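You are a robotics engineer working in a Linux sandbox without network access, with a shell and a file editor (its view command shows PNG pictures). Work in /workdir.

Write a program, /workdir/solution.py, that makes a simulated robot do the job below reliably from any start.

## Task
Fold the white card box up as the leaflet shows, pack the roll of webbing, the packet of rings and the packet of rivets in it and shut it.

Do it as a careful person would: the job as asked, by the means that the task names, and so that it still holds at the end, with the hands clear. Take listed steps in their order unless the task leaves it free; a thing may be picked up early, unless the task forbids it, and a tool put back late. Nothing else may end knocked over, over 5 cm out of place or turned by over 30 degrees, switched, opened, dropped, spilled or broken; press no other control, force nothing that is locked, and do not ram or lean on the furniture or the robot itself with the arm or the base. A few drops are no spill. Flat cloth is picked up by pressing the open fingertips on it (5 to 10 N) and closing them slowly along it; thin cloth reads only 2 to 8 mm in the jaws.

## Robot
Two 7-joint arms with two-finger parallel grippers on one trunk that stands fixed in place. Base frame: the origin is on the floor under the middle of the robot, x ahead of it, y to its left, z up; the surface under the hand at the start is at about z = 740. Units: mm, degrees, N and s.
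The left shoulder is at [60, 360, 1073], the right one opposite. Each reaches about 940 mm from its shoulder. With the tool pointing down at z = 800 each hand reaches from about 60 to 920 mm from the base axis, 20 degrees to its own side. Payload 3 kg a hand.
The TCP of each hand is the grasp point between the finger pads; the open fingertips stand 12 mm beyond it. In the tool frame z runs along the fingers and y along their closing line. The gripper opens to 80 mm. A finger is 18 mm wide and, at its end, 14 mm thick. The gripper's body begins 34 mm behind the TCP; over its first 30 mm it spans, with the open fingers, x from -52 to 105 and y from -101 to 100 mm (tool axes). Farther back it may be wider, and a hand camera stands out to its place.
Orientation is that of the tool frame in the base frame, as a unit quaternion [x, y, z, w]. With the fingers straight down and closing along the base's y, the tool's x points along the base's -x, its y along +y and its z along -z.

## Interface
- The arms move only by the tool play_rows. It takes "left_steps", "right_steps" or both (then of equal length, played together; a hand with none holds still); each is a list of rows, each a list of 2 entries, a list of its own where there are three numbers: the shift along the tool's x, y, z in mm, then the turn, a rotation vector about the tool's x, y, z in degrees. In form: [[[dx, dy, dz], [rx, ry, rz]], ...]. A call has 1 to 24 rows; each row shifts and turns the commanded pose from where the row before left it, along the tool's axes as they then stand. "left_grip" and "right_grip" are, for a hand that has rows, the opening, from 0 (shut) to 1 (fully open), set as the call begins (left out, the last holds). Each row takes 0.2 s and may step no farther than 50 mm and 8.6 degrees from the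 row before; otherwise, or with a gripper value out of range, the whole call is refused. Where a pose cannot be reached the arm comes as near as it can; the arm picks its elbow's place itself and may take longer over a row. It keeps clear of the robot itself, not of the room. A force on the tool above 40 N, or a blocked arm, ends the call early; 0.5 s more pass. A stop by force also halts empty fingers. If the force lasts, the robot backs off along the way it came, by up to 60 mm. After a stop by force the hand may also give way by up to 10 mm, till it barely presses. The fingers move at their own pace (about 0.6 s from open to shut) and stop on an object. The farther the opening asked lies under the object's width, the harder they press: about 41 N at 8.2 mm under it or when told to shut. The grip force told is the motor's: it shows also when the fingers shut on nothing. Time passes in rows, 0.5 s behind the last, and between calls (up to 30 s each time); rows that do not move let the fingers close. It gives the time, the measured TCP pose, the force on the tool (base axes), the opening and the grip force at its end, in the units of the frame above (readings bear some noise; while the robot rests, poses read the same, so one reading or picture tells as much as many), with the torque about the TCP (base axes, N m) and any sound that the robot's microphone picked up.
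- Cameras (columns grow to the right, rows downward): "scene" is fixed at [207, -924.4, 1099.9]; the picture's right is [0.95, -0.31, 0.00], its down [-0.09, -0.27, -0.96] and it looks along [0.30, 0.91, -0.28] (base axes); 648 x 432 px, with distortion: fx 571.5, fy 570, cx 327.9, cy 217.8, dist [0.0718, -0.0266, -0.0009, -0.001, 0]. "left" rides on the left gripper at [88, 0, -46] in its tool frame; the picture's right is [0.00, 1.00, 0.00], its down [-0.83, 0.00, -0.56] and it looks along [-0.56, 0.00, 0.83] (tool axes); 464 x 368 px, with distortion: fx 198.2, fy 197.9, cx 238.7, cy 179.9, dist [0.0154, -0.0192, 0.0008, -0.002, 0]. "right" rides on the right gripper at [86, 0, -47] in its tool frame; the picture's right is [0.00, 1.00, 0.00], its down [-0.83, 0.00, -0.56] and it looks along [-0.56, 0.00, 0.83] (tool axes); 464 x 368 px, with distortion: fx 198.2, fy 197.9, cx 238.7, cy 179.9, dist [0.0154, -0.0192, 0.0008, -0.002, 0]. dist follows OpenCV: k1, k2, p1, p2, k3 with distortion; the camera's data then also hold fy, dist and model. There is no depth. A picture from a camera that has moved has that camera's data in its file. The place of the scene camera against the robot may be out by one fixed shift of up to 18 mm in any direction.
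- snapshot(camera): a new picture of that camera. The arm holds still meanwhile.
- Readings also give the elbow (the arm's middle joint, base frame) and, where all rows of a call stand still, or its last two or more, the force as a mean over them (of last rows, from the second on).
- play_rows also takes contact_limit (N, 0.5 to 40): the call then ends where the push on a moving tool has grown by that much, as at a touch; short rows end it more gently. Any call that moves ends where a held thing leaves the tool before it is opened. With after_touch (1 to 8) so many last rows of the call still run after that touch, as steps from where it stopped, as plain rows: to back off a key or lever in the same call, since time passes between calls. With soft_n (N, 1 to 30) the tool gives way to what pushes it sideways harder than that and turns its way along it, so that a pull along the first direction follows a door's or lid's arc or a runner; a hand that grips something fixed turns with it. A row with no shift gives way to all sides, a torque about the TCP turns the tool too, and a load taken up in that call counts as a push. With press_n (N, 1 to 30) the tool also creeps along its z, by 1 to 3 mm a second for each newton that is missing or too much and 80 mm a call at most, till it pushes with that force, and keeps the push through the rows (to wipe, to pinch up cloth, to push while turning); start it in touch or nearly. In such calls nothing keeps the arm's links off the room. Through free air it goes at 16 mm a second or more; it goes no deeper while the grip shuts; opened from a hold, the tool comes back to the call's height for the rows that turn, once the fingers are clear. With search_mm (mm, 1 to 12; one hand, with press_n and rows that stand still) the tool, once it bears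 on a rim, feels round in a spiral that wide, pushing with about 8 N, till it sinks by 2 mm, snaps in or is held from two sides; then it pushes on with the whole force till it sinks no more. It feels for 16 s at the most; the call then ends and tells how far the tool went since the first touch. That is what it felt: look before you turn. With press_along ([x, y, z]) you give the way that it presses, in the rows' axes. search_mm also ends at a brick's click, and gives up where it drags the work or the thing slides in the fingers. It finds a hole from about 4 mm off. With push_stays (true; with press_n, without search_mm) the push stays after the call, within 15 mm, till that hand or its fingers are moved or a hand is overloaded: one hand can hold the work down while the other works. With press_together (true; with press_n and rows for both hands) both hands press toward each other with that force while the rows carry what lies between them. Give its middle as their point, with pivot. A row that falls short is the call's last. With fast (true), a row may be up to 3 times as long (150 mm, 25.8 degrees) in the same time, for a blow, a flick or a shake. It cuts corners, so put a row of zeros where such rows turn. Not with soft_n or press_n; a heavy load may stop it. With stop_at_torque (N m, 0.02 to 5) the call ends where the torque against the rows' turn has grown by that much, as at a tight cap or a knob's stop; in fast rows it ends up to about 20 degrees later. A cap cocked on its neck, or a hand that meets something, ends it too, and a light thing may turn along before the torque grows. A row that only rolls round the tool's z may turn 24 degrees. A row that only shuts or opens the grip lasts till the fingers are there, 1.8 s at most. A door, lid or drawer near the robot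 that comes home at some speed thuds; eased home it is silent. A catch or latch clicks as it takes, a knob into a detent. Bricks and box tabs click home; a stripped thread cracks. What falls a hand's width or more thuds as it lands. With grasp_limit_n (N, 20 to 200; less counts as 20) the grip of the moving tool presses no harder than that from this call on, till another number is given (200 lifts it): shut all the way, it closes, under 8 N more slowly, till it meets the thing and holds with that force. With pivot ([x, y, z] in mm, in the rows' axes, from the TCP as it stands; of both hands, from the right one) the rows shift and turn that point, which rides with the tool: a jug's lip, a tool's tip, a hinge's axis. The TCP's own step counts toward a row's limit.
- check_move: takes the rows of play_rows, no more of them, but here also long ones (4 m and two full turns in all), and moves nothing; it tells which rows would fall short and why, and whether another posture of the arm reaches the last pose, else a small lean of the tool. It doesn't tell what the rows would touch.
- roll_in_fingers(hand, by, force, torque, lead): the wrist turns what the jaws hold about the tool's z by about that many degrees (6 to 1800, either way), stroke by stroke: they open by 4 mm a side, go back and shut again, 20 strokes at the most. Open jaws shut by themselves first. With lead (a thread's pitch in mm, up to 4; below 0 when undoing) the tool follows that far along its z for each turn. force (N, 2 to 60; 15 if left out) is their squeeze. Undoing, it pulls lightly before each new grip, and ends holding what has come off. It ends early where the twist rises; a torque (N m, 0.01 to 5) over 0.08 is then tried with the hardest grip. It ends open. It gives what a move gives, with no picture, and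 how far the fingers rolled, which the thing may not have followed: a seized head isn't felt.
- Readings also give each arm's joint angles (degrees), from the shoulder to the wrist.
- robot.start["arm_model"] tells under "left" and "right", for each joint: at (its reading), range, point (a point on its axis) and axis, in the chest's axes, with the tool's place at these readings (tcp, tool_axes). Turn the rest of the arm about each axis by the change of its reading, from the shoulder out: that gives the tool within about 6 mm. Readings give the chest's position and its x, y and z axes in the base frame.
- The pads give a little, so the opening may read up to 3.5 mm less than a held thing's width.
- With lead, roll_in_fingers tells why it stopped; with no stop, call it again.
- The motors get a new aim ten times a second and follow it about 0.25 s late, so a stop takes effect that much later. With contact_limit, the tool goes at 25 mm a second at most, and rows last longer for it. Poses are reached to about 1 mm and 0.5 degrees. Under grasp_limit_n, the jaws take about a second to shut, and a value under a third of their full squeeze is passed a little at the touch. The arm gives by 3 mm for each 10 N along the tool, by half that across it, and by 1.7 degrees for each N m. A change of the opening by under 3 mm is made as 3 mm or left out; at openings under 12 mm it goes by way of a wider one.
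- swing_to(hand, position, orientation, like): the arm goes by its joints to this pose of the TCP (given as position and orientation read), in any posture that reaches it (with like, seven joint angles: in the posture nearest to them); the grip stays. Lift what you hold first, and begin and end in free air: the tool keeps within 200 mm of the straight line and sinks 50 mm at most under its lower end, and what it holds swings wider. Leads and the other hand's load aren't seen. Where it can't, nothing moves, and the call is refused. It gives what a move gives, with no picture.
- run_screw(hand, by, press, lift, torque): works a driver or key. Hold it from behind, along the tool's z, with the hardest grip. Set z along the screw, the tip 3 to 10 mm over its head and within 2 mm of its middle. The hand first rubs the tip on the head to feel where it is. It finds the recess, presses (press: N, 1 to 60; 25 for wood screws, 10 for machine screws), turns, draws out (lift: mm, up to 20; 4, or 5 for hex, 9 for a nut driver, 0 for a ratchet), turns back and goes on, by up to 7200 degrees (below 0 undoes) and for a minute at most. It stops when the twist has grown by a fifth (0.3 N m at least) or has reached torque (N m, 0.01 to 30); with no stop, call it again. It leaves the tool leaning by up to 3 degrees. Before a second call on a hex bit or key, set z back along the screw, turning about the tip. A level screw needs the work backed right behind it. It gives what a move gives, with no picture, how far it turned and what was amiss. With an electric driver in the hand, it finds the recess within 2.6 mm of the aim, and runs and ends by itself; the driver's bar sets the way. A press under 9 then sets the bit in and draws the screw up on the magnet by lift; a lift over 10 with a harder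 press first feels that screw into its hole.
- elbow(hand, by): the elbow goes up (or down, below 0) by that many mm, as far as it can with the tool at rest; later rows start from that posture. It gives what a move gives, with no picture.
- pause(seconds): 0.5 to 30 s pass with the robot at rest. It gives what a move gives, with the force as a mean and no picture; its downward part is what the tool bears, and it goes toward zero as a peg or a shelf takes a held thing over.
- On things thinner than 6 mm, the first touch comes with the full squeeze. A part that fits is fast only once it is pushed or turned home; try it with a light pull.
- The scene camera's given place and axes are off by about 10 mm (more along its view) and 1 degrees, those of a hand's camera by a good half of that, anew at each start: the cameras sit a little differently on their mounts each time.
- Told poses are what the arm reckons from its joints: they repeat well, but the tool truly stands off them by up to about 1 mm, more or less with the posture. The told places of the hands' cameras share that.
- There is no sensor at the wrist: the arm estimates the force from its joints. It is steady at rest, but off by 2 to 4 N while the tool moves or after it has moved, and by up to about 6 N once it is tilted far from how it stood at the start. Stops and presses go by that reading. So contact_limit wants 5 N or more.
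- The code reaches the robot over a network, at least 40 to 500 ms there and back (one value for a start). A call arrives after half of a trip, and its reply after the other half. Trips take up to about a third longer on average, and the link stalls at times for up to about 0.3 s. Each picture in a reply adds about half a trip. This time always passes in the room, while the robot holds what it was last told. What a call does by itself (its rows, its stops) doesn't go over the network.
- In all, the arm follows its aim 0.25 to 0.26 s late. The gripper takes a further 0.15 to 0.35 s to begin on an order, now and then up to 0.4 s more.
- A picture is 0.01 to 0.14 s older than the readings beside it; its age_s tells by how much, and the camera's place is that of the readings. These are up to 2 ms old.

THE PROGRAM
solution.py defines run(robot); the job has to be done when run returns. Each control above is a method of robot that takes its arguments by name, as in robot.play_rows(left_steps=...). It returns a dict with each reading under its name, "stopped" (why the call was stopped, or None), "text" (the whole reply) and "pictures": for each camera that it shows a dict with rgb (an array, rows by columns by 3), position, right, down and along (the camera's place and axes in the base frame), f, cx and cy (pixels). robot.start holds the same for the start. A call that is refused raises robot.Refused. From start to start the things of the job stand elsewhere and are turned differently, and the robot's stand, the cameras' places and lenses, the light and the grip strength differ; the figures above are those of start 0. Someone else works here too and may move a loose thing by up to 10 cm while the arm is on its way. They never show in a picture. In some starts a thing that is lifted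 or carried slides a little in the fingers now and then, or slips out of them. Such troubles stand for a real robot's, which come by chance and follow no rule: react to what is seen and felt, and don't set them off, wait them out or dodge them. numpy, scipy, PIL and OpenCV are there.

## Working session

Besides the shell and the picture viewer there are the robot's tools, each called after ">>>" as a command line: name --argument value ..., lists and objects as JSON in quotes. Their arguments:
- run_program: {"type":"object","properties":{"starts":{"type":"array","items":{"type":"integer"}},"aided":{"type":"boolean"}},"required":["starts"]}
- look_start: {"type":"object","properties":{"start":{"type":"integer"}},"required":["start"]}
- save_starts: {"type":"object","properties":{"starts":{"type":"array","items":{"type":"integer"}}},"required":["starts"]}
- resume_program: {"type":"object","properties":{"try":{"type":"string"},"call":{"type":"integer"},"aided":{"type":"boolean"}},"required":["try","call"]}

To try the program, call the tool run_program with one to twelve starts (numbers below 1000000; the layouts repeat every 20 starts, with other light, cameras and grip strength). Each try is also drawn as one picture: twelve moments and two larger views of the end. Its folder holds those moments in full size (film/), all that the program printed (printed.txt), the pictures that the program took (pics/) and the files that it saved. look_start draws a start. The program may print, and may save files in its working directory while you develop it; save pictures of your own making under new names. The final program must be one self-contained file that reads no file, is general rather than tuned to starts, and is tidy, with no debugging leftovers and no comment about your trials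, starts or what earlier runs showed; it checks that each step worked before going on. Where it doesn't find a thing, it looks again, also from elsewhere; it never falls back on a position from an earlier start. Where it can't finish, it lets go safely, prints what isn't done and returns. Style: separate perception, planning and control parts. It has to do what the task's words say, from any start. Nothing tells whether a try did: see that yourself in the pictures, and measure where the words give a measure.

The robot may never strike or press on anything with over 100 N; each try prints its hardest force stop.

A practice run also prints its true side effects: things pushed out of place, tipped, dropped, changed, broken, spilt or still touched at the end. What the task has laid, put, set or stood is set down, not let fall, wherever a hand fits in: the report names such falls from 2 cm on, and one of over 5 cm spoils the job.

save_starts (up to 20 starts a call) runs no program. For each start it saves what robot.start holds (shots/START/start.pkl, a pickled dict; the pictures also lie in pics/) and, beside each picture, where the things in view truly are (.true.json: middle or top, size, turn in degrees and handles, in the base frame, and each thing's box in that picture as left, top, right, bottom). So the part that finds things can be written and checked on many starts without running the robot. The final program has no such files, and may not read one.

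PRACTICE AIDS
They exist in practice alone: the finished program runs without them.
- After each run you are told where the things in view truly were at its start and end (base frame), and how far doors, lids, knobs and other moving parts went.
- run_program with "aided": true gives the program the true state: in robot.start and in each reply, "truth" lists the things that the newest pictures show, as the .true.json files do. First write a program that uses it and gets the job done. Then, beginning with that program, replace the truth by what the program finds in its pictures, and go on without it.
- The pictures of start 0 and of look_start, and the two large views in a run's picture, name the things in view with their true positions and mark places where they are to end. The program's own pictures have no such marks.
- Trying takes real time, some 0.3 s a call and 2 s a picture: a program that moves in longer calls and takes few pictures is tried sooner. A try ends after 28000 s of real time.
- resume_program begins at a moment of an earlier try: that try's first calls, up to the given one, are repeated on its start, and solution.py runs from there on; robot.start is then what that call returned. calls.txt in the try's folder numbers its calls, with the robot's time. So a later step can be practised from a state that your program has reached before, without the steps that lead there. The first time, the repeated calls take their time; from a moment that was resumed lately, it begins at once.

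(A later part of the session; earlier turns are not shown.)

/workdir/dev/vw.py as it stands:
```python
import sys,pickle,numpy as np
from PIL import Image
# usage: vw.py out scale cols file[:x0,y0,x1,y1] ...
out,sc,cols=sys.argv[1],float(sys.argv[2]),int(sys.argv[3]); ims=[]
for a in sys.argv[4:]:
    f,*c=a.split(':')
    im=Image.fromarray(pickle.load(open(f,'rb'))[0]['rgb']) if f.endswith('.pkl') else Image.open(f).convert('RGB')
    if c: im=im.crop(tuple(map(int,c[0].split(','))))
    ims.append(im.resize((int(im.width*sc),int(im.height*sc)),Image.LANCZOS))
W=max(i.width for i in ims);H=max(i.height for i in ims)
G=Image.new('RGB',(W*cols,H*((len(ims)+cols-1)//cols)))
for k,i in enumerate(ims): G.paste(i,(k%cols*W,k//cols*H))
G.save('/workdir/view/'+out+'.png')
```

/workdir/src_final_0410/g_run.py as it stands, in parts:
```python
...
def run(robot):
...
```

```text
truly, at the end (base frame, mm): white card box middle [459.0, -107.0, 741.0], turned -10.0 degrees; roll of webbing middle [419.0, -110.0, 753.0], turned 93.0 degrees; white card box inside top [459.0, -105.0, 743.0], turned -10.0 degrees; packet of rings middle [469.0, -56.0, 753.0], turned 170.0 degrees; packet of rivets middle [492.0, -136.0, 753.0], turned 170.0 degrees; white card box wall top middle [444.0, -189.0, 793.0], turned to 87.2 degrees (shut 90.0, open 0.0); white card box front wall middle [444.0, -192.0, 767.0], turned to 89.4 degrees (shut 90.0, open 0.0); white card box inner wall middle [445.0, -185.0, 768.0], turned to 92.0 degrees (shut 90.0, open 0.0); white card box lid middle [460.0, -101.0, 789.0], turned to 93.5 degrees (shut 90.0, open 0.0); white card box right side middle [549.0, -122.0, 767.0], turned to 89.6 degrees (shut 90.0, open 0.0); white card box right lid wing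 middle [546.0, -118.0, 769.0], turned to 88.0 degrees (shut 90.0, open 0.0); white card box left side middle [368.0, -91.0, 767.0], turned to 90.2 degrees (shut 90.0, open 0.0); leaflet middle [742.0, 150.0, 873.0], turned -101.0 degrees; suitcase wheel middle [450.0, -645.0, 746.0], turned -90.0 degrees; suitcase wheel middle [545.0, -645.0, 746.0], turned -90.0 degrees; white card box right back ear middle [535.0, -35.0, 767.0], turned to 89.5 degrees (shut 90.0, open 0.0)
truly, parts that move: white card box inner wall turns from 90 (shut) to 0 (open) degrees: -0 at the start, -0 to 131.4 on the way, 92 at the end; white card box right back ear turns from 90 (shut) to 0 (open) degrees: 0 at the start, -53.5 to 164 on the way, 89.5 at the end; white card box right lid wing turns from 90 (shut) to 0 (open) degrees: 0 at the start, 0 to 165.4 on the way, 88 at the end; white card box wall top turns from 90 (shut) to 0 (open) degrees: -0 at the start, -0.7 to 89.3 on the way, 87.2 at the end; white card box front wall turns from 90 (shut) to 0 (open) degrees: -0 at the start, -0.1 to 90.6 on the way, 89.4 at the end; white card box lid turns from 90 (shut) to 0 (open) degrees: 0 at the start, -0.8 to 93.5 on the way, 93.5 at the end; white card box back wall turns from 90 (shut) to 0 (open) degrees: -0 at the start, -0.2 to 90.5 on the way, 88.8 at the end; white card box right front ear turns from 90 (shut) to 0 (open) degrees: -0 at the start, -46.7 to 164.6 on the way, 89.6 at the end
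The box is folded, packed and shut.

start 126: the program ran to its end; ended at 1280 s after 601 calls; force stops 1, the hardest at 40 N; side effects: none; picture: runs/129_start126/film.png
truly, at the start (base frame, mm): white card box middle [396.0, -14.0, 741.0], turned -25.0 degrees; roll of webbing middle [352.0, -341.0, 750.0], turned -60.0 degrees; white card box inside top [396.0, -12.0, 743.0], turned -25.0 degrees; packet of rings middle [508.0, -335.0, 750.0], turned -51.0 degrees; packet of rivets middle [310.0, 304.0, 750.0], turned -151.0 degrees; white card box right front ear middle [453.0, -165.0, 741.0], turned to -0.0 degrees (shut 90.0, open 0.0); white card box back wall middle [444.0, 88.0, 741.0], turned to -0.0 degrees (shut 90.0, open 0.0); white card box right back ear middle [549.0, 37.0, 741.0], turned to 0.0 degrees (shut 90.0, open 0.0); white card box lid middle [489.0, 184.0, 741.0], turned to 0.0 degrees (shut 90.0, open 0.0); white card box right lid wing middle [587.0, 142.0, 741.0], turned to 0.0 degrees (shut 90.0, open 0.0); leaflet middle [738.0, 109.0, 873.0], turned -86.0 degrees; white card box right side middle [501.0, -64.0, 741.0], turned to 0.0 degrees (shut 90.0, open 0.0); white card box left back ear middle [338.0, 137.0, 741.0], turned to 0.0 degrees (shut 90.0, open 0.0); white card box left lid wing middle [394.0, 233.0, 741.0], turned to 0.0 degrees (shut 90.0, open 0.0); white card box inner wall middle [323.0, -167.0, 741.0], turned to -0.0 degrees (shut 90.0, open 0.0); white card box left side middle [290.0, 36.0, 741.0], turned to 0.0 degrees (shut 90.0, open 0.0)
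truly, at the end (base frame, mm): white card box middle [439.0, -106.0, 741.0], turned -10.0 degrees; roll of webbing middle [398.0, -108.0, 753.0], turned -100.0 degrees; white card box inside top [439.0, -104.0, 743.0], turned -10.0 degrees; packet of rings middle [448.0, -55.0, 753.0], turned -10.0 degrees; packet of rivets middle [473.0, -136.0, 753.0], turned 170.0 degrees; white card box wall top middle [424.0, -188.0, 793.0], turned to 86.7 degrees (shut 90.0, open 0.0); white card box front wall middle [424.0, -192.0, 767.0], turned to 89.4 degrees (shut 90.0, open 0.0); white card box inner wall middle [425.0, -185.0, 768.0], turned to 92.5 degrees (shut 90.0, open 0.0); white card box right side middle [529.0, -122.0, 767.0], turned to 89.5 degrees (shut 90.0, open 0.0); white card box right lid wing middle [526.0, -118.0, 769.0], turned to 88.0 degrees (shut 90.0, open 0.0); white card box lid middle [440.0, -101.0, 789.0], turned to 92.6 degrees (shut 90.0, open 0.0); white card box left lid wing middle [355.0, -89.0, 769.0], turned to 95.3 degrees (shut 90.0, open 0.0); white card box left side middle [349.0, -90.0, 767.0], turned to 90.3 degrees (shut 90.0, open 0.0); suitcase wheel middle [450.0, -645.0, 746.0], turned -90.0 degrees; suitcase wheel middle [545.0, -645.0, 746.0], turned -90.0 degrees; white card box right back ear middle [515.0, -35.0, 767.0], turned to 89.6 degrees (shut 90.0, open 0.0)
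truly, parts that move: white card box right front ear turns from 90 (shut) to 0 (open) degrees: -0 at the start, -46.5 to 164.4 on the way, 89.6 at the end; white card box back wall turns from 90 (shut) to 0 (open) degrees: -0 at the start, -0.2 to 90.5 on the way, 89.7 at the end; white card box right back ear turns from 90 (shut) to 0 (open) degrees: 0 at the start, -53.3 to 164 on the way, 89.6 at the end; white card box lid turns from 90 (shut) to 0 (open) degrees: 0 at the start, -0.7 to 92.6 on the way, 92.6 at the end; white card box right lid wing turns from 90 (shut) to 0 (open) degrees: 0 at the start, 0 to 165.8 on the way, 88 at the end; white card box right side turns from 90 (shut) to 0 (open) degrees: 0 at the start, 0 to 153.2 on the way, 89.5 at the end; white card box left back ear turns from 90 (shut) to 0 (open) degrees: 0 at the start, -48.8 to 164.1 on the way, 86.6 at the end; white card box left lid wing turns from 90 (shut) to 0 (open) degrees: 0 at the start, 0 to 171.3 on the way, 95.3 at the end
folding the near side: stopped in row 2 (right hand): the force on the tool passed its limit at 40 N (the readings are from after the stop); the commanded pose is now the measured one
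The box is folded, packed and shut.

start 127: the program ran to its end; ended at 1165 s after 495 calls; force stops 1, the hardest at 44 N; side effects: none; picture: runs/129_start127/film.png
truly, at the start (base frame, mm): white card box middle [582.0, -99.0, 741.0], turned 151.0 degrees; roll of webbing middle [551.0, -554.0, 750.0], turned 112.0 degrees; white card box inside top [581.0, -100.0, 743.0], turned 151.0 degrees; packet of rings middle [828.0, -369.0, 750.0], turned 88.0 degrees; packet of rivets middle [477.0, 284.0, 750.0], turned -169.0 degrees; white card box lid middle [477.0, -291.0, 741.0], turned to 0.0 degrees (shut 90.0, open 0.0); white card box right lid wing middle [381.0, -243.0, 741.0], turned to 0.0 degrees (shut 90.0, open 0.0); white card box lid flap middle [428.0, -381.0, 741.0], turned to 0.0 degrees (shut 90.0, open 0.0); white card box right front ear middle [534.0, 56.0, 741.0], turned to -0.0 degrees (shut 90.0, open 0.0); white card box back wall middle [528.0, -197.0, 741.0], turned to -0.0 degrees (shut 90.0, open 0.0); white card box left lid wing middle [569.0, -345.0, 741.0], turned to 0.0 degrees (shut 90.0, open 0.0); white card box inner wall middle [664.0, 50.0, 741.0], turned to -0.0 degrees (shut 90.0, open 0.0); white card box right back ear middle [426.0, -141.0, 741.0], turned to 0.0 degrees (shut 90.0, open 0.0); white card box wall top middle [650.0, 25.0, 741.0], turned to -0.0 degrees (shut 90.0, open 0.0); white card box front wall middle [636.0, 0.0, 741.0], turned to -0.0 degrees (shut 90.0, open 0.0); white card box left back ear middle [631.0, -253.0, 741.0], turned to 0.0 degrees (shut 90.0, open 0.0)
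truly, at the end (base frame, mm): white card box wall top middle [529.0, 189.0, 793.0], turned to 84.9 degrees (shut 90.0, open 0.0); white card box front wall middle [528.0, 192.0, 767.0], turned to 89.5 degrees (shut 90.0, open 0.0); white card box lid flap middle [530.0, 181.0, 773.0], turned to 87.7 degrees (shut 90.0, open 0.0); white card box inner wall middle [529.0, 185.0, 768.0], turned to 94.2 degrees (shut 90.0, open 0.0); white card box lid middle [547.0, 100.0, 793.0], turned to 91.9 degrees (shut 90.0, open 0.0); white card box right lid wing middle [461.0, 86.0, 774.0], turned to 88.0 degrees (shut 90.0, open 0.0); white card box right side middle [456.0, 88.0, 767.0], turned to 89.9 degrees (shut 90.0, open 0.0); white card box left lid wing middle [632.0, 122.0, 774.0], turned to 88.0 degrees (shut 90.0, open 0.0); white card box left side middle [636.0, 126.0, 767.0], turned to 89.5 degrees (shut 90.0, open 0.0); white card box back wall middle [564.0, 21.0, 767.0], turned to 87.5 degrees (shut 90.0, open 0.0); suitcase wheel middle [600.0, -695.0, 746.0], turned -90.0 degrees; axle pin middle [510.0, -720.0, 766.0], turned -90.0 degrees; suitcase wheel middle [695.0, -695.0, 746.0], turned -90.0 degrees
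truly, parts that move: white card box lid turns from 90 (shut) to 0 (open) degrees: 0 at the start, -0.8 to 91.9 on the way, 91.9 at the end; white card box right lid wing turns from 90 (shut) to 0 (open) degrees: 0 at the start, 0 to 166 on the way, 88 at the end; white card box lid flap turns from 90 (shut) to 0 (open) degrees: 0 at the start, 0 to 145.3 on the way, 87.7 at the end; white card box right front ear turns from 90 (shut) to 0 (open) degrees: -0 at the start, -46.8 to 164.6 on the way, 89.6 at the end; white card box back wall turns from 90 (shut) to 0 (open) degrees: -0 at the start, -0.5 to 90.5 on the way, 87.5 at the end; white card box left lid wing turns from 90 (shut) to 0 (open) degrees: 0 at the start, 0 to 166.1 on the way, 88 at the end; white card box inner wall turns from 90 (shut) to 0 (open) degrees: -0 at the start, -0 to 128.4 on the way, 94.2 at the end; white card box right back ear turns from 90 (shut) to 0 (open) degrees: 0 at the start, -53.2 to 163.2 on the way, 88.4 at the end
The box is folded, packed and shut.

start 128: the program ran to its end; ended at 1201 s after 544 calls; force stops 1, the hardest at 40 N; side effects: none; picture: runs/129_start128/film.png
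truly, at the start (base frame, mm): white card box middle [527.0, 5.0, 741.0], turned -19.0 degrees; roll of webbing middle [697.0, -321.0, 750.0], turned -58.0 degrees; white card box inside top [528.0, 7.0, 743.0], turned -19.0 degrees; packet of rings middle [611.0, -428.0, 750.0], turned -79.0 degrees; packet of rivets middle [595.0, 432.0, 750.0], turned 56.0 degrees; white card box lid middle [599.0, 213.0, 741.0], turned to 0.0 degrees (shut 90.0, open 0.0); white card box right lid wing middle [701.0, 181.0, 741.0], turned to 0.0 degrees (shut 90.0, open 0.0); white card box back wall middle [564.0, 111.0, 741.0], turned to -0.0 degrees (shut 90.0, open 0.0); white card box right back ear middle [675.0, 73.0, 741.0], turned to 0.0 degrees (shut 90.0, open 0.0); white card box lid flap middle [633.0, 309.0, 741.0], turned to 0.0 degrees (shut 90.0, open 0.0); white card box left lid wing middle [499.0, 251.0, 741.0], turned to 0.0 degrees (shut 90.0, open 0.0); white card box left back ear middle [453.0, 149.0, 741.0], turned to 0.0 degrees (shut 90.0, open 0.0); white card box right side middle [638.0, -33.0, 741.0], turned to 0.0 degrees (shut 90.0, open 0.0); white card box left side middle [417.0, 44.0, 741.0], turned to 0.0 degrees (shut 90.0, open 0.0); white card box right front ear middle [601.0, -139.0, 741.0], turned to -0.0 degrees (shut 90.0, open 0.0); white card box inner wall middle [472.0, -155.0, 741.0], turned to -0.0 degrees (shut 90.0, open 0.0)
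truly, at the end (base frame, mm): white card box middle [560.0, -109.0, 741.0], turned -10.0 degrees; roll of webbing middle [516.0, -111.0, 753.0], turned -98.0 degrees; white card box inside top [560.0, -107.0, 743.0], turned -10.0 degrees; packet of rings middle [567.0, -57.0, 753.0], turned 171.0 degrees; packet of rivets middle [592.0, -138.0, 753.0], turned -10.0 degrees; white card box wall top middle [545.0, -191.0, 793.0], turned to 87.6 degrees (shut 90.0, open 0.0); white card box front wall middle [545.0, -195.0, 767.0], turned to 89.4 degrees (shut 90.0, open 0.0); white card box inner wall middle [546.0, -188.0, 768.0], turned to 91.6 degrees (shut 90.0, open 0.0); white card box lid flap middle [547.0, -183.0, 772.0], turned to 87.4 degrees (shut 90.0, open 0.0); white card box lid middle [561.0, -102.0, 793.0], turned to 92.3 degrees (shut 90.0, open 0.0); white card box left lid wing middle [476.0, -90.0, 773.0], turned to 94.9 degrees (shut 90.0, open 0.0); white card box left side middle [470.0, -93.0, 767.0], turned to 90.1 degrees (shut 90.0, open 0.0); white card box right lid wing middle [647.0, -121.0, 773.0], turned to 87.9 degrees (shut 90.0, open 0.0); white card box right side middle [650.0, -125.0, 767.0], turned to 89.5 degrees (shut 90.0, open 0.0); white card box left back ear middle [512.0, -16.0, 767.0], turned to 89.5 degrees (shut 90.0, open 0.0); white card box back wall middle [575.0, -23.0, 767.0], turned to 87.5 degrees (shut 90.0, open 0.0)
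truly, parts that move: white card box lid turns from 90 (shut) to 0 (open) degrees: 0 at the start, -0.7 to 92.3 on the way, 92.3 at the end; white card box right lid wing turns from 90 (shut) to 0 (open) degrees: 0 at the start, 0 to 166.6 on the way, 87.9 at the end; white card box back wall turns from 90 (shut) to 0 (open) degrees: -0 at the start, -0.2 to 90.5 on the way, 87.5 at the end; white card box right back ear turns from 90 (shut) to 0 (open) degrees: 0 at the start, -52.5 to 164 on the way, 89.6 at the end; white card box lid flap turns from 90 (shut) to 0 (open) degrees: 0 at the start, 0 to 145.6 on the way, 87.4 at the end; white card box left lid wing turns from 90 (shut) to 0 (open) degrees: 0 at the start, 0 to 170.9 on the way, 94.9 at the end; white card box left back ear turns from 90 (shut) to 0 (open) degrees: 0 at the start, -48.3 to 162.9 on the way, 89.5 at the end; white card box right side turns from 90 (shut) to 0 (open) degrees: 0 at the start, 0 to 152.9 on the way, 89.5 at the end
The box is folded, packed and shut.

start 129: the program ran to its end; ended at 1246 s after 569 calls; force stops 1, the hardest at 40 N; side effects: none; picture: runs/129_start129/film.png
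truly, at the start (base frame, mm): white card box middle [450.0, -105.0, 741.0], turned 10.0 degrees; roll of webbing middle [370.0, -408.0, 750.0], turned -75.0 degrees; white card box inside top [450.0, -103.0, 743.0], turned 10.0 degrees; packet of rings middle [594.0, -337.0, 750.0], turned 14.0 degrees; packet of rivets middle [372.0, 300.0, 750.0], turned -141.0 degrees; white card box inner wall middle [478.0, -272.0, 741.0], turned to -0.0 degrees (shut 90.0, open 0.0); white card box wall top middle [473.0, -244.0, 741.0], turned to -0.0 degrees (shut 90.0, open 0.0); white card box front wall middle [469.0, -215.0, 741.0], turned to -0.0 degrees (shut 90.0, open 0.0); white card box back wall middle [431.0, 6.0, 741.0], turned to -0.0 degrees (shut 90.0, open 0.0); white card box right back ear middle [547.0, 25.0, 741.0], turned to 0.0 degrees (shut 90.0, open 0.0); white card box left front ear middle [353.0, -235.0, 741.0], turned to -0.0 degrees (shut 90.0, open 0.0); white card box right lid wing middle [518.0, 133.0, 741.0], turned to 0.0 degrees (shut 90.0, open 0.0); white card box lid middle [413.0, 112.0, 741.0], turned to 0.0 degrees (shut 90.0, open 0.0); white card box right front ear middle [584.0, -196.0, 741.0], turned to -0.0 degrees (shut 90.0, open 0.0); white card box right side middle [565.0, -85.0, 741.0], turned to 0.0 degrees (shut 90.0, open 0.0); white card box left back ear middle [316.0, -14.0, 741.0], turned to 0.0 degrees (shut 90.0, open 0.0)
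truly, at the end (base frame, mm): white card box middle [446.0, -104.0, 741.0], turned -11.0 degrees; roll of webbing middle [402.0, -106.0, 753.0], turned -115.0 degrees; white card box inside top [446.0, -103.0, 743.0], turned -11.0 degrees; packet of rings middle [453.0, -53.0, 753.0], turned -11.0 degrees; packet of rivets middle [479.0, -133.0, 753.0], turned 170.0 degrees; white card box wall top middle [431.0, -186.0, 793.0], turned to 87.3 degrees (shut 90.0, open 0.0); white card box front wall middle [430.0, -190.0, 767.0], turned to 89.4 degrees (shut 90.0, open 0.0); white card box inner wall middle [431.0, -183.0, 768.0], turned to 91.9 degrees (shut 90.0, open 0.0); white card box left front ear middle [370.0, -175.0, 767.0], turned to 89.6 degrees (shut 90.0, open 0.0); white card box right side middle [536.0, -121.0, 767.0], turned to 89.5 degrees (shut 90.0, open 0.0); white card box right lid wing middle [533.0, -118.0, 769.0], turned to 88.0 degrees (shut 90.0, open 0.0); white card box lid middle [447.0, -99.0, 789.0], turned to 92.5 degrees (shut 90.0, open 0.0); white card box left side middle [356.0, -87.0, 767.0], turned to 90.0 degrees (shut 90.0, open 0.0); white card box right back ear middle [524.0, -34.0, 767.0], turned to 89.6 degrees (shut 90.0, open 0.0); white card box back wall middle [462.0, -19.0, 767.0], turned to 89.9 degrees (shut 90.0, open 0.0); calculator middle [820.0, 350.0, 750.0], turned -98.0 degrees
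truly, parts that move: white card box inner wall turns from 90 (shut) to 0 (open) degrees: -0 at the start, -0 to 130.1 on the way, 91.9 at the end; white card box wall top turns from 90 (shut) to 0 (open) degrees: -0 at the start, -0.5 to 89.4 on the way, 87.3 at the end; white card box front wall turns from 90 (shut) to 0 (open) degrees: -0 at the start, -0.1 to 90.5 on the way, 89.4 at the end; white card box back wall turns from 90 (shut) to 0 (open) degrees: -0 at the start, -0.1 to 90.5 on the way, 89.9 at the end; white card box right back ear turns from 90 (shut) to 0 (open) degrees: 0 at the start, -53.7 to 164.2 on the way, 89.6 at the end; white card box left front ear turns from 90 (shut) to 0 (open) degrees: -0 at the start, -46.3 to 163.4 on the way, 89.6 at the end; white card box right lid wing turns from 90 (shut) to 0 (open) degrees: 0 at the start, 0 to 166.6 on the way, 88 at the end; white card box lid turns from 90 (shut) to 0 (open) degrees: 0 at the start, -0.7 to 92.5 on the way, 92.5 at the end
The box is folded, packed and shut.
```

```bash
cd /workdir; cat > dev/ck.py <<'E'
import sys,glob,subprocess
fs=[]
for d in sorted(glob.glob(f'/workdir/runs/{sys.argv[1]}_*')):
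    p=sorted(glob.glob(d+'/pics/*.png')); p=[x for x in p if 'scene' not in x]
    fs+=[p[-int(sys.argv[2]) if len(sys.argv)>2 else -3]+':60,20,420,340',p[-1]+':60,20,420,340']
subprocess.run(['python','/workdir/dev/vw.py','ck','0.75','6' if len(fs)%6==0 else '4']+fs)
E
python dev/ck.py 129 3; ls runs/129_start120/pics | grep png | tail -8; ls runs/129_start120/film
```

```text
515_right.png
520_right.png
528_left.png
536_left.png
542_left.png
552_right.png
581_right.png
585_right.png
00_0s.png
01_42s.png
02_78s.png
03_120s.png
04_176s.png
05_255s.png
06_397s.png
07_553s.png
08_725s.png
09_851s.png
10_996s.png
11_1160s.png
```

View /workdir/view/ck.png

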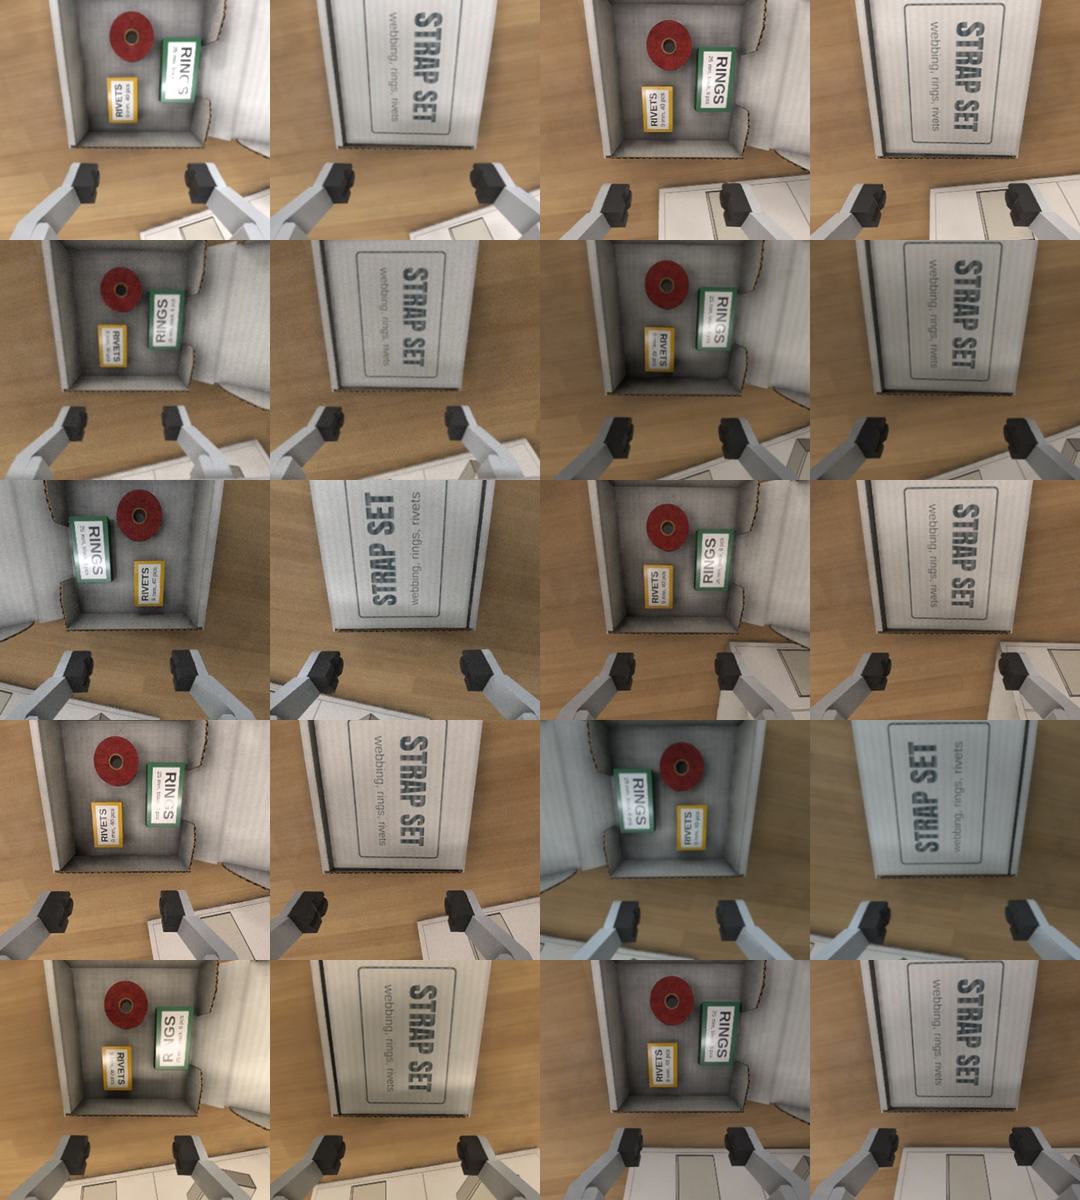

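```bash
cd /workdir && cmp solution.py dev/final_0410.py && echo same && wc -l solution.py && cat dev/ck.py | head -60
```

```text
same
2228 solution.py
import sys,glob,subprocess
fs=[]
for d in sorted(glob.glob(f'/workdir/runs/{sys.argv[1]}_*')):
    p=sorted(glob.glob(d+'/pics/*.png')); p=[x for x in p if 'scene' not in x]
    fs+=[p[-int(sys.argv[2]) if len(sys.argv)>2 else -3]+':60,20,420,340',p[-1]+':60,20,420,340']
subprocess.run(['python','/workdir/dev/vw.py','ck','0.75','6' if len(fs)%6==0 else '4']+fs)
```

>>> run_program --starts '[130,131,132,133,134,135,136,137,138,139]'

```text
start 130: the program ran to its end; ended at 1121 s after 527 calls; force stops 0; side effects: none; picture: runs/130_start130/film.png
truly, at the start (base frame, mm): white card box middle [459.0, -1.0, 741.0], turned -14.0 degrees; roll of webbing middle [361.0, -244.0, 750.0], turned 73.0 degrees; white card box inside top [460.0, 1.0, 743.0], turned -14.0 degrees; packet of rings middle [588.0, -314.0, 750.0], turned 98.0 degrees; packet of rivets middle [395.0, 379.0, 750.0], turned 104.0 degrees; white card box right lid wing middle [618.0, 189.0, 741.0], turned to 0.0 degrees (shut 90.0, open 0.0); white card box lid flap middle [539.0, 311.0, 741.0], turned to 0.0 degrees (shut 90.0, open 0.0); white card box lid middle [513.0, 212.0, 741.0], turned to 0.0 degrees (shut 90.0, open 0.0); white card box right front ear middle [545.0, -139.0, 741.0], turned to -0.0 degrees (shut 90.0, open 0.0); white card box right back ear middle [600.0, 79.0, 741.0], turned to 0.0 degrees (shut 90.0, open 0.0); white card box left lid wing middle [411.0, 241.0, 741.0], turned to 0.0 degrees (shut 90.0, open 0.0); white card box back wall middle [487.0, 108.0, 741.0], turned to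 -0.0 degrees (shut 90.0, open 0.0); white card box inner wall middle [417.0, -165.0, 741.0], turned to -0.0 degrees (shut 90.0, open 0.0); white card box wall top middle [424.0, -137.0, 741.0], turned to -0.0 degrees (shut 90.0, open 0.0); white card box front wall middle [431.0, -109.0, 741.0], turned to -0.0 degrees (shut 90.0, open 0.0); calculator middle [820.0, 400.0, 750.0], turned -98.0 degrees
truly, at the end (base frame, mm): white card box middle [485.0, -109.0, 741.0], turned -10.0 degrees; roll of webbing middle [443.0, -111.0, 753.0], turned 34.0 degrees; white card box inside top [485.0, -107.0, 743.0], turned -10.0 degrees; packet of rings middle [495.0, -58.0, 753.0], turned -10.0 degrees; packet of rivets middle [519.0, -138.0, 753.0], turned 170.0 degrees; white card box wall top middle [470.0, -191.0, 793.0], turned to 87.8 degrees (shut 90.0, open 0.0); white card box front wall middle [470.0, -195.0, 767.0], turned to 89.4 degrees (shut 90.0, open 0.0); white card box inner wall middle [471.0, -188.0, 768.0], turned to 91.4 degrees (shut 90.0, open 0.0); white card box lid middle [486.0, -104.0, 789.0], turned to 92.4 degrees (shut 90.0, open 0.0); white card box right side middle [575.0, -125.0, 767.0], turned to 89.5 degrees (shut 90.0, open 0.0); white card box right lid wing middle [572.0, -122.0, 769.0], turned to 88.0 degrees (shut 90.0, open 0.0); white card box left lid wing middle [399.0, -91.0, 769.0], turned to 88.0 degrees (shut 90.0, open 0.0); white card box left side middle [395.0, -93.0, 767.0], turned to 90.3 degrees (shut 90.0, open 0.0); white card box right back ear middle [562.0, -38.0, 767.0], turned to 89.7 degrees (shut 90.0, open 0.0); white card box back wall middle [500.0, -24.0, 767.0], turned to 89.9 degrees (shut 90.0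, open 0.0); white card box left back ear middle [437.0, -16.0, 767.0], turned to 89.6 degrees (shut 90.0, open 0.0)
truly, parts that move: white card box right lid wing turns from 90 (shut) to 0 (open) degrees: 0 at the start, 0 to 166.2 on the way, 88 at the end; white card box lid flap turns from 90 (shut) to 0 (open) degrees: 0 at the start, 0 to 144.4 on the way, 87.8 at the end; white card box lid turns from 90 (shut) to 0 (open) degrees: 0 at the start, -0.8 to 92.4 on the way, 92.4 at the end; white card box right front ear turns from 90 (shut) to 0 (open) degrees: -0 at the start, -46.7 to 164.4 on the way, 89.6 at the end; white card box right back ear turns from 90 (shut) to 0 (open) degrees: 0 at the start, -53.4 to 165.1 on the way, 89.7 at the end; white card box left lid wing turns from 90 (shut) to 0 (open) degrees: 0 at the start, 0 to 166.5 on the way, 88 at the end; white card box back wall turns from 90 (shut) to 0 (open) degrees: -0 at the start, -0.3 to 90.5 on the way, 89.9 at the end; white card box inner wall turns from 90 (shut) to 0 (open) degrees: -0 at the start, -0 to 129.3 on the way, 91.4 at the end
The box is folded, packed and shut.

start 131: the program ran to its end; ended at 1152 s after 513 calls; force stops 0; side effects: none; picture: runs/130_start131/film.png
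truly, at the start (base frame, mm): white card box middle [478.0, -83.0, 741.0], turned 19.0 degrees; roll of webbing middle [444.0, -419.0, 750.0], turned 7.0 degrees; white card box inside top [477.0, -81.0, 743.0], turned 19.0 degrees; packet of rings middle [584.0, -396.0, 750.0], turned -68.0 degrees; packet of rivets middle [591.0, 401.0, 750.0], turned 33.0 degrees; white card box right lid wing middle [506.0, 162.0, 741.0], turned to 0.0 degrees (shut 90.0, open 0.0); white card box right back ear middle [552.0, 61.0, 741.0], turned to 0.0 degrees (shut 90.0, open 0.0); leaflet middle [767.0, 61.0, 873.0], turned -92.0 degrees; white card box lid middle [406.0, 124.0, 741.0], turned to 0.0 degrees (shut 90.0, open 0.0); white card box left front ear middle [404.0, -227.0, 741.0], turned to -0.0 degrees (shut 90.0, open 0.0); white card box inner wall middle [533.0, -243.0, 741.0], turned to -0.0 degrees (shut 90.0, open 0.0); white card box back wall middle [441.0, 23.0, 741.0], turned to -0.0 degrees (shut 90.0, open 0.0); white card box wall top middle [524.0, -216.0, 741.0], turned to -0.0 degrees (shut 90.0, open 0.0); white card box front wall middle [514.0, -189.0, 741.0], turned to -0.0 degrees (shut 90.0, open 0.0); white card box right side middle [588.0, -45.0, 741.0], turned to 0.0 degrees (shut 90.0, open 0.0); white card box lid flap middle [372.0, 221.0, 741.0], turned to 0.0 degrees (shut 90.0, open 0.0)
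truly, at the end (base frame, mm): white card box middle [479.0, -111.0, 741.0], turned -10.0 degrees; roll of webbing middle [438.0, -110.0, 753.0], turned -33.0 degrees; white card box inside top [480.0, -109.0, 743.0], turned -10.0 degrees; packet of rings middle [488.0, -58.0, 753.0], turned 170.0 degrees; packet of rivets middle [512.0, -139.0, 753.0], turned -10.0 degrees; white card box wall top middle [465.0, -193.0, 793.0], turned to 88.6 degrees (shut 90.0, open 0.0); white card box front wall middle [464.0, -196.0, 767.0], turned to 89.4 degrees (shut 90.0, open 0.0); white card box lid flap middle [466.0, -185.0, 773.0], turned to 87.7 degrees (shut 90.0, open 0.0); white card box inner wall middle [465.0, -189.0, 768.0], turned to 90.6 degrees (shut 90.0, open 0.0); white card box lid middle [481.0, -104.0, 793.0], turned to 91.9 degrees (shut 90.0, open 0.0); white card box right lid wing middle [566.0, -123.0, 774.0], turned to 88.0 degrees (shut 90.0, open 0.0); white card box right side middle [570.0, -127.0, 767.0], turned to 89.5 degrees (shut 90.0, open 0.0); white card box left lid wing middle [394.0, -92.0, 774.0], turned to 88.0 degrees (shut 90.0, open 0.0); white card box left side middle [389.0, -95.0, 767.0], turned to 90.2 degrees (shut 90.0, open 0.0); suitcase wheel middle [500.0, -645.0, 746.0], turned -90.0 degrees; suitcase wheel middle [595.0, -645.0, 746.0], turned -90.0 degrees
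truly, parts that move: white card box right lid wing turns from 90 (shut) to 0 (open) degrees: 0 at the start, 0 to 167.6 on the way, 88 at the end; white card box right back ear turns from 90 (shut) to 0 (open) degrees: 0 at the start, -53.4 to 164.2 on the way, 89.4 at the end; white card box lid turns from 90 (shut) to 0 (open) degrees: 0 at the start, -0.8 to 91.9 on the way, 91.9 at the end; white card box left front ear turns from 90 (shut) to 0 (open) degrees: -0 at the start, -46.4 to 164.5 on the way, 89.6 at the end; white card box inner wall turns from 90 (shut) to 0 (open) degrees: -0 at the start, -0 to 123.4 on the way, 90.6 at the end; white card box back wall turns from 90 (shut) to 0 (open) degrees: -0 at the start, -0.1 to 90.5 on the way, 87.5 at the end; white card box wall top turns from 90 (shut) to 0 (open) degrees: -0 at the start, -0.5 to 89.9 on the way, 88.6 at the end; white card box front wall turns from 90 (shut) to 0 (open) degrees: -0 at the start, -0.1 to 90.6 on the way, 89.4 at the end
The box is folded, packed and shut.

start 132: the program ran to its end; ended at 1168 s after 542 calls; force stops 0; side effects: none; picture: runs/130_start132/film.png
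truly, at the start (base frame, mm): white card box middle [486.0, -74.0, 741.0], turned 26.0 degrees; roll of webbing middle [670.0, -333.0, 750.0], turned 132.0 degrees; white card box inside top [485.0, -72.0, 743.0], turned 26.0 degrees; packet of rings middle [516.0, -487.0, 750.0], turned 0.0 degrees; packet of rivets middle [563.0, 258.0, 750.0], turned 65.0 degrees; white card box left front ear middle [431.0, -226.0, 741.0], turned to -0.0 degrees (shut 90.0, open 0.0); white card box inner wall middle [561.0, -226.0, 741.0], turned to -0.0 degrees (shut 90.0, open 0.0); white card box wall top middle [549.0, -200.0, 741.0], turned to -0.0 degrees (shut 90.0, open 0.0); white card box front wall middle [536.0, -174.0, 741.0], turned to -0.0 degrees (shut 90.0, open 0.0); white card box left side middle [381.0, -126.0, 741.0], turned to 0.0 degrees (shut 90.0, open 0.0); white card box back wall middle [436.0, 27.0, 741.0], turned to -0.0 degrees (shut 90.0, open 0.0); white card box lid middle [388.0, 123.0, 741.0], turned to -0.0 degrees (shut 90.0, open 0.0); white card box left back ear middle [332.0, -26.0, 741.0], turned to 0.0 degrees (shut 90.0, open 0.0); white card box left lid wing middle [291.0, 78.0, 741.0], turned to 0.0 degrees (shut 90.0, open 0.0); white card box right back ear middle [541.0, 78.0, 741.0], turned to 0.0 degrees (shut 90.0, open 0.0); white card box right lid wing middle [483.0, 173.0, 741.0], turned to 0.0 degrees (shut 90.0, open 0.0)
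truly, at the end (base frame, mm): white card box middle [503.0, -110.0, 741.0], turned -11.0 degrees; roll of webbing middle [461.0, -111.0, 753.0], turned 91.0 degrees; white card box inside top [503.0, -108.0, 743.0], turned -11.0 degrees; packet of rings middle [512.0, -57.0, 753.0], turned -11.0 degrees; packet of rivets middle [537.0, -139.0, 753.0], turned 169.0 degrees; white card box wall top middle [487.0, -192.0, 793.0], turned to 86.8 degrees (shut 90.0, open 0.0); white card box front wall middle [486.0, -195.0, 767.0], turned to 89.4 degrees (shut 90.0, open 0.0); white card box inner wall middle [487.0, -188.0, 768.0], turned to 92.4 degrees (shut 90.0, open 0.0); white card box lid flap middle [488.0, -184.0, 771.0], turned to 87.1 degrees (shut 90.0, open 0.0); white card box lid middle [504.0, -103.0, 792.0], turned to 92.6 degrees (shut 90.0, open 0.0); white card box right lid wing middle [590.0, -123.0, 772.0], turned to 87.9 degrees (shut 90.0, open 0.0); white card box right side middle [593.0, -128.0, 767.0], turned to 89.5 degrees (shut 90.0, open 0.0); white card box left lid wing middle [420.0, -90.0, 773.0], turned to 94.4 degrees (shut 90.0, open 0.0); white card box left side middle [413.0, -92.0, 767.0], turned to 90.0 degrees (shut 90.0, open 0.0); white card box right back ear middle [581.0, -40.0, 767.0], turned to 89.6 degrees (shut 90.0, open 0.0); white card box back wall middle [520.0, -24.0, 767.0], turned to 87.5 degrees (shut 90.0, open 0.0)
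truly, parts that move: white card box left front ear turns from 90 (shut) to 0 (open) degrees: -0 at the start, -46.7 to 163.4 on the way, 89.6 at the end; white card box inner wall turns from 90 (shut) to 0 (open) degrees: -0 at the start, -0 to 127.9 on the way, 92.4 at the end; white card box wall top turns from 90 (shut) to 0 (open) degrees: -0 at the start, -0.5 to 88.8 on the way, 86.8 at the end; white card box front wall turns from 90 (shut) to 0 (open) degrees: -0 at the start, -0.1 to 90.6 on the way, 89.4 at the end; white card box left side turns from 90 (shut) to 0 (open) degrees: 0 at the start, 0 to 153.6 on the way, 90 at the end; white card box back wall turns from 90 (shut) to 0 (open) degrees: -0 at the start, -0.3 to 90.5 on the way, 87.5 at the end; white card box lid turns from 90 (shut) to 0 (open) degrees: -0 at the start, -0.7 to 92.6 on the way, 92.6 at the end; white card box left back ear turns from 90 (shut) to 0 (open) degrees: 0 at the start, -54.9 to 163.6 on the way, 86.1 at the end
The box is folded, packed and shut.

start 133: the program ran to its end; ended at 1270 s after 511 calls; force stops 1, the hardest at 40 N; side effects: none; picture: runs/130_start133/film.png
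truly, at the start (base frame, mm): white card box middle [481.0, -237.0, 741.0], turned 11.0 degrees; roll of webbing middle [401.0, -491.0, 750.0], turned 87.0 degrees; white card box inside top [481.0, -235.0, 743.0], turned 11.0 degrees; packet of rings middle [605.0, -533.0, 750.0], turned 63.0 degrees; packet of rivets middle [580.0, 285.0, 750.0], turned 132.0 degrees; white card box inner wall middle [512.0, -403.0, 741.0], turned to -0.0 degrees (shut 90.0, open 0.0); white card box left front ear middle [386.0, -368.0, 741.0], turned to -0.0 degrees (shut 90.0, open 0.0); white card box wall top middle [507.0, -375.0, 741.0], turned to -0.0 degrees (shut 90.0, open 0.0); white card box front wall middle [501.0, -347.0, 741.0], turned to -0.0 degrees (shut 90.0, open 0.0); leaflet middle [800.0, -132.0, 873.0], turned -91.0 degrees; white card box right lid wing middle [545.0, 2.0, 741.0], turned to 0.0 degrees (shut 90.0, open 0.0); suitcase wheel middle [500.0, -745.0, 746.0], turned -90.0 degrees; axle pin middle [410.0, -770.0, 766.0], turned -90.0 degrees; white card box right back ear middle [576.0, -105.0, 741.0], turned to 0.0 degrees (shut 90.0, open 0.0); white card box left side middle [366.0, -258.0, 741.0], turned to 0.0 degrees (shut 90.0, open 0.0); white card box right front ear middle [616.0, -326.0, 741.0], turned to -0.0 degrees (shut 90.0, open 0.0)
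truly, at the end (base frame, mm): white card box middle [465.0, -108.0, 741.0], turned -12.0 degrees; roll of webbing middle [426.0, -110.0, 753.0], turned 46.0 degrees; white card box inside top [466.0, -107.0, 743.0], turned -12.0 degrees; packet of rings middle [477.0, -58.0, 753.0], turned -11.0 degrees; packet of rivets middle [500.0, -138.0, 753.0], turned 169.0 degrees; white card box wall top middle [449.0, -190.0, 793.0], turned to 87.9 degrees (shut 90.0, open 0.0); white card box front wall middle [448.0, -193.0, 767.0], turned to 89.4 degrees (shut 90.0, open 0.0); white card box inner wall middle [450.0, -186.0, 768.0], turned to 91.3 degrees (shut 90.0, open 0.0); white card box lid flap middle [450.0, -182.0, 771.0], turned to 87.0 degrees (shut 90.0, open 0.0); white card box lid middle [467.0, -101.0, 792.0], turned to 92.7 degrees (shut 90.0, open 0.0); white card box right lid wing middle [552.0, -122.0, 772.0], turned to 88.2 degrees (shut 90.0, open 0.0); white card box right side middle [555.0, -127.0, 767.0], turned to 89.6 degrees (shut 90.0, open 0.0); white card box left lid wing middle [380.0, -87.0, 772.0], turned to 88.0 degrees (shut 90.0, open 0.0); white card box left side middle [376.0, -90.0, 767.0], turned to 90.2 degrees (shut 90.0, open 0.0); white card box right back ear middle [544.0, -39.0, 767.0], turned to 89.4 degrees (shut 90.0, open 0.0); white card box back wall middle [483.0, -22.0, 767.0], turned to 87.5 degrees (shut 90.0, open 0.0)
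truly, parts that move: white card box inner wall turns from 90 (shut) to 0 (open) degrees: -0 at the start, -0 to 119.6 on the way, 91.3 at the end; white card box left front ear turns from 90 (shut) to 0 (open) degrees: -0 at the start, -46.4 to 162.9 on the way, 89.6 at the end; white card box wall top turns from 90 (shut) to 0 (open) degrees: -0 at the start, -0.5 to 89.2 on the way, 87.9 at the end; white card box front wall turns from 90 (shut) to 0 (open) degrees: -0 at the start, -0.1 to 90.6 on the way, 89.4 at the end; white card box right lid wing turns from 90 (shut) to 0 (open) degrees: 0 at the start, 0 to 165.5 on the way, 88.2 at the end; white card box right back ear turns from 90 (shut) to 0 (open) degrees: 0 at the start, -53.1 to 165.3 on the way, 89.4 at the end; white card box left side turns from 90 (shut) to 0 (open) degrees: 0 at the start, 0 to 153.3 on the way, 90.2 at the end; white card box right front ear turns from 90 (shut) to 0 (open) degrees: -0 at the start, -46.9 to 164.8 on the way, 89.6 at the end
The box is folded, packed and shut.

start 134: the program ran to its end; ended at 1244 s after 545 calls; force stops 1, the hardest at 40 N; side effects: none; picture: runs/130_start134/film.png
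truly, at the start (base frame, mm): white card box middle [443.0, -92.0, 741.0], turned -13.0 degrees; roll of webbing middle [371.0, -347.0, 750.0], turned -65.0 degrees; white card box inside top [444.0, -90.0, 743.0], turned -13.0 degrees; packet of rings middle [647.0, -286.0, 750.0], turned 109.0 degrees; packet of rivets middle [654.0, 347.0, 750.0], turned -61.0 degrees; white card box right front ear middle [532.0, -228.0, 741.0], turned to -0.0 degrees (shut 90.0, open 0.0); white card box inner wall middle [406.0, -257.0, 741.0], turned to -0.0 degrees (shut 90.0, open 0.0); white card box wall top middle [412.0, -230.0, 741.0], turned to -0.0 degrees (shut 90.0, open 0.0); white card box front wall middle [418.0, -201.0, 741.0], turned to -0.0 degrees (shut 90.0, open 0.0); leaflet middle [781.0, 27.0, 873.0], turned -90.0 degrees; white card box right side middle [557.0, -118.0, 741.0], turned to 0.0 degrees (shut 90.0, open 0.0); white card box right lid wing middle [597.0, 101.0, 741.0], turned to 0.0 degrees (shut 90.0, open 0.0); white card box lid middle [492.0, 122.0, 741.0], turned to 0.0 degrees (shut 90.0, open 0.0); white card box right back ear middle [582.0, -9.0, 741.0], turned to 0.0 degrees (shut 90.0, open 0.0); white card box lid flap middle [514.0, 222.0, 741.0], turned to 0.0 degrees (shut 90.0, open 0.0); white card box left front ear middle [304.0, -176.0, 741.0], turned to -0.0 degrees (shut 90.0, open 0.0)
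truly, at the end (base frame, mm): white card box middle [488.0, -105.0, 741.0], turned -10.0 degrees; roll of webbing middle [446.0, -109.0, 753.0], turned -105.0 degrees; white card box inside top [488.0, -104.0, 743.0], turned -10.0 degrees; packet of rings middle [497.0, -54.0, 753.0], turned -9.0 degrees; packet of rivets middle [522.0, -135.0, 753.0], turned -10.0 degrees; white card box wall top middle [474.0, -188.0, 793.0], turned to 87.2 degrees (shut 90.0, open 0.0); white card box front wall middle [473.0, -191.0, 767.0], turned to 89.4 degrees (shut 90.0, open 0.0); white card box inner wall middle [474.0, -184.0, 768.0], turned to 92.0 degrees (shut 90.0, open 0.0); white card box lid middle [489.0, -101.0, 789.0], turned to 91.9 degrees (shut 90.0, open 0.0); white card box right lid wing middle [575.0, -118.0, 769.0], turned to 88.0 degrees (shut 90.0, open 0.0); white card box right side middle [579.0, -121.0, 767.0], turned to 89.5 degrees (shut 90.0, open 0.0); white card box left lid wing middle [402.0, -88.0, 769.0], turned to 88.0 degrees (shut 90.0, open 0.0); white card box left side middle [398.0, -90.0, 767.0], turned to 90.3 degrees (shut 90.0, open 0.0); suitcase wheel middle [500.0, -645.0, 746.0], turned -90.0 degrees; suitcase wheel middle [595.0, -645.0, 746.0], turned -90.0 degrees; axle pin middle [410.0, -670.0, 766.0], turned -90.0 degrees
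truly, parts that move: white card box right front ear turns from 90 (shut) to 0 (open) degrees: -0 at the start, -47.2 to 165.5 on the way, 89.6 at the end; white card box inner wall turns from 90 (shut) to 0 (open) degrees: -0 at the start, -0 to 126.2 on the way, 92 at the end; white card box wall top turns from 90 (shut) to 0 (open) degrees: -0 at the start, -0.6 to 89.3 on the way, 87.2 at the end; white card box front wall turns from 90 (shut) to 0 (open) degrees: -0 at the start, -0.1 to 90.6 on the way, 89.4 at the end; white card box right side turns from 90 (shut) to 0 (open) degrees: 0 at the start, 0 to 153.3 on the way, 89.5 at the end; white card box right lid wing turns from 90 (shut) to 0 (open) degrees: 0 at the start, 0 to 166.5 on the way, 88 at the end; white card box lid turns from 90 (shut) to 0 (open) degrees: 0 at the start, -0.8 to 91.9 on the way, 91.9 at the end; white card box right back ear turns from 90 (shut) to 0 (open) degrees: 0 at the start, -53.6 to 165.1 on the way, 90 at the end
folding the near side: stopped in row 2 (right hand): the force on the tool passed its limit at 40 N (the readings are from after the stop); the commanded pose is now the measured one
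The box is folded, packed and shut.

start 135: the program ran to its end; ended at 1151 s after 530 calls; force stops 0; side effects: none; picture: runs/130_start135/film.png
truly, at the start (base frame, mm): white card box middle [533.0, -4.0, 741.0], turned 160.0 degrees; roll of webbing middle [356.0, -403.0, 750.0], turned -54.0 degrees; white card box inside top [533.0, -6.0, 743.0], turned 160.0 degrees; packet of rings middle [664.0, -359.0, 750.0], turned 77.0 degrees; packet of rivets middle [402.0, 214.0, 750.0], turned 110.0 degrees; white card box left lid wing middle [557.0, -250.0, 741.0], turned to 0.0 degrees (shut 90.0, open 0.0); white card box lid flap middle [423.0, -306.0, 741.0], turned to 0.0 degrees (shut 90.0, open 0.0); white card box lid middle [458.0, -210.0, 741.0], turned to 0.0 degrees (shut 90.0, open 0.0); white card box right front ear middle [462.0, 142.0, 741.0], turned to -0.0 degrees (shut 90.0, open 0.0); white card box right side middle [423.0, 36.0, 741.0], turned to 0.0 degrees (shut 90.0, open 0.0); white card box front wall middle [572.0, 101.0, 741.0], turned to -0.0 degrees (shut 90.0, open 0.0); white card box wall top middle [582.0, 129.0, 741.0], turned to -0.0 degrees (shut 90.0, open 0.0); white card box left back ear middle [605.0, -149.0, 741.0], turned to 0.0 degrees (shut 90.0, open 0.0); white card box inner wall middle [592.0, 155.0, 741.0], turned to -0.0 degrees (shut 90.0, open 0.0); white card box right back ear middle [385.0, -69.0, 741.0], turned to 0.0 degrees (shut 90.0, open 0.0); white card box back wall middle [495.0, -109.0, 741.0], turned to -0.0 degrees (shut 90.0, open 0.0)
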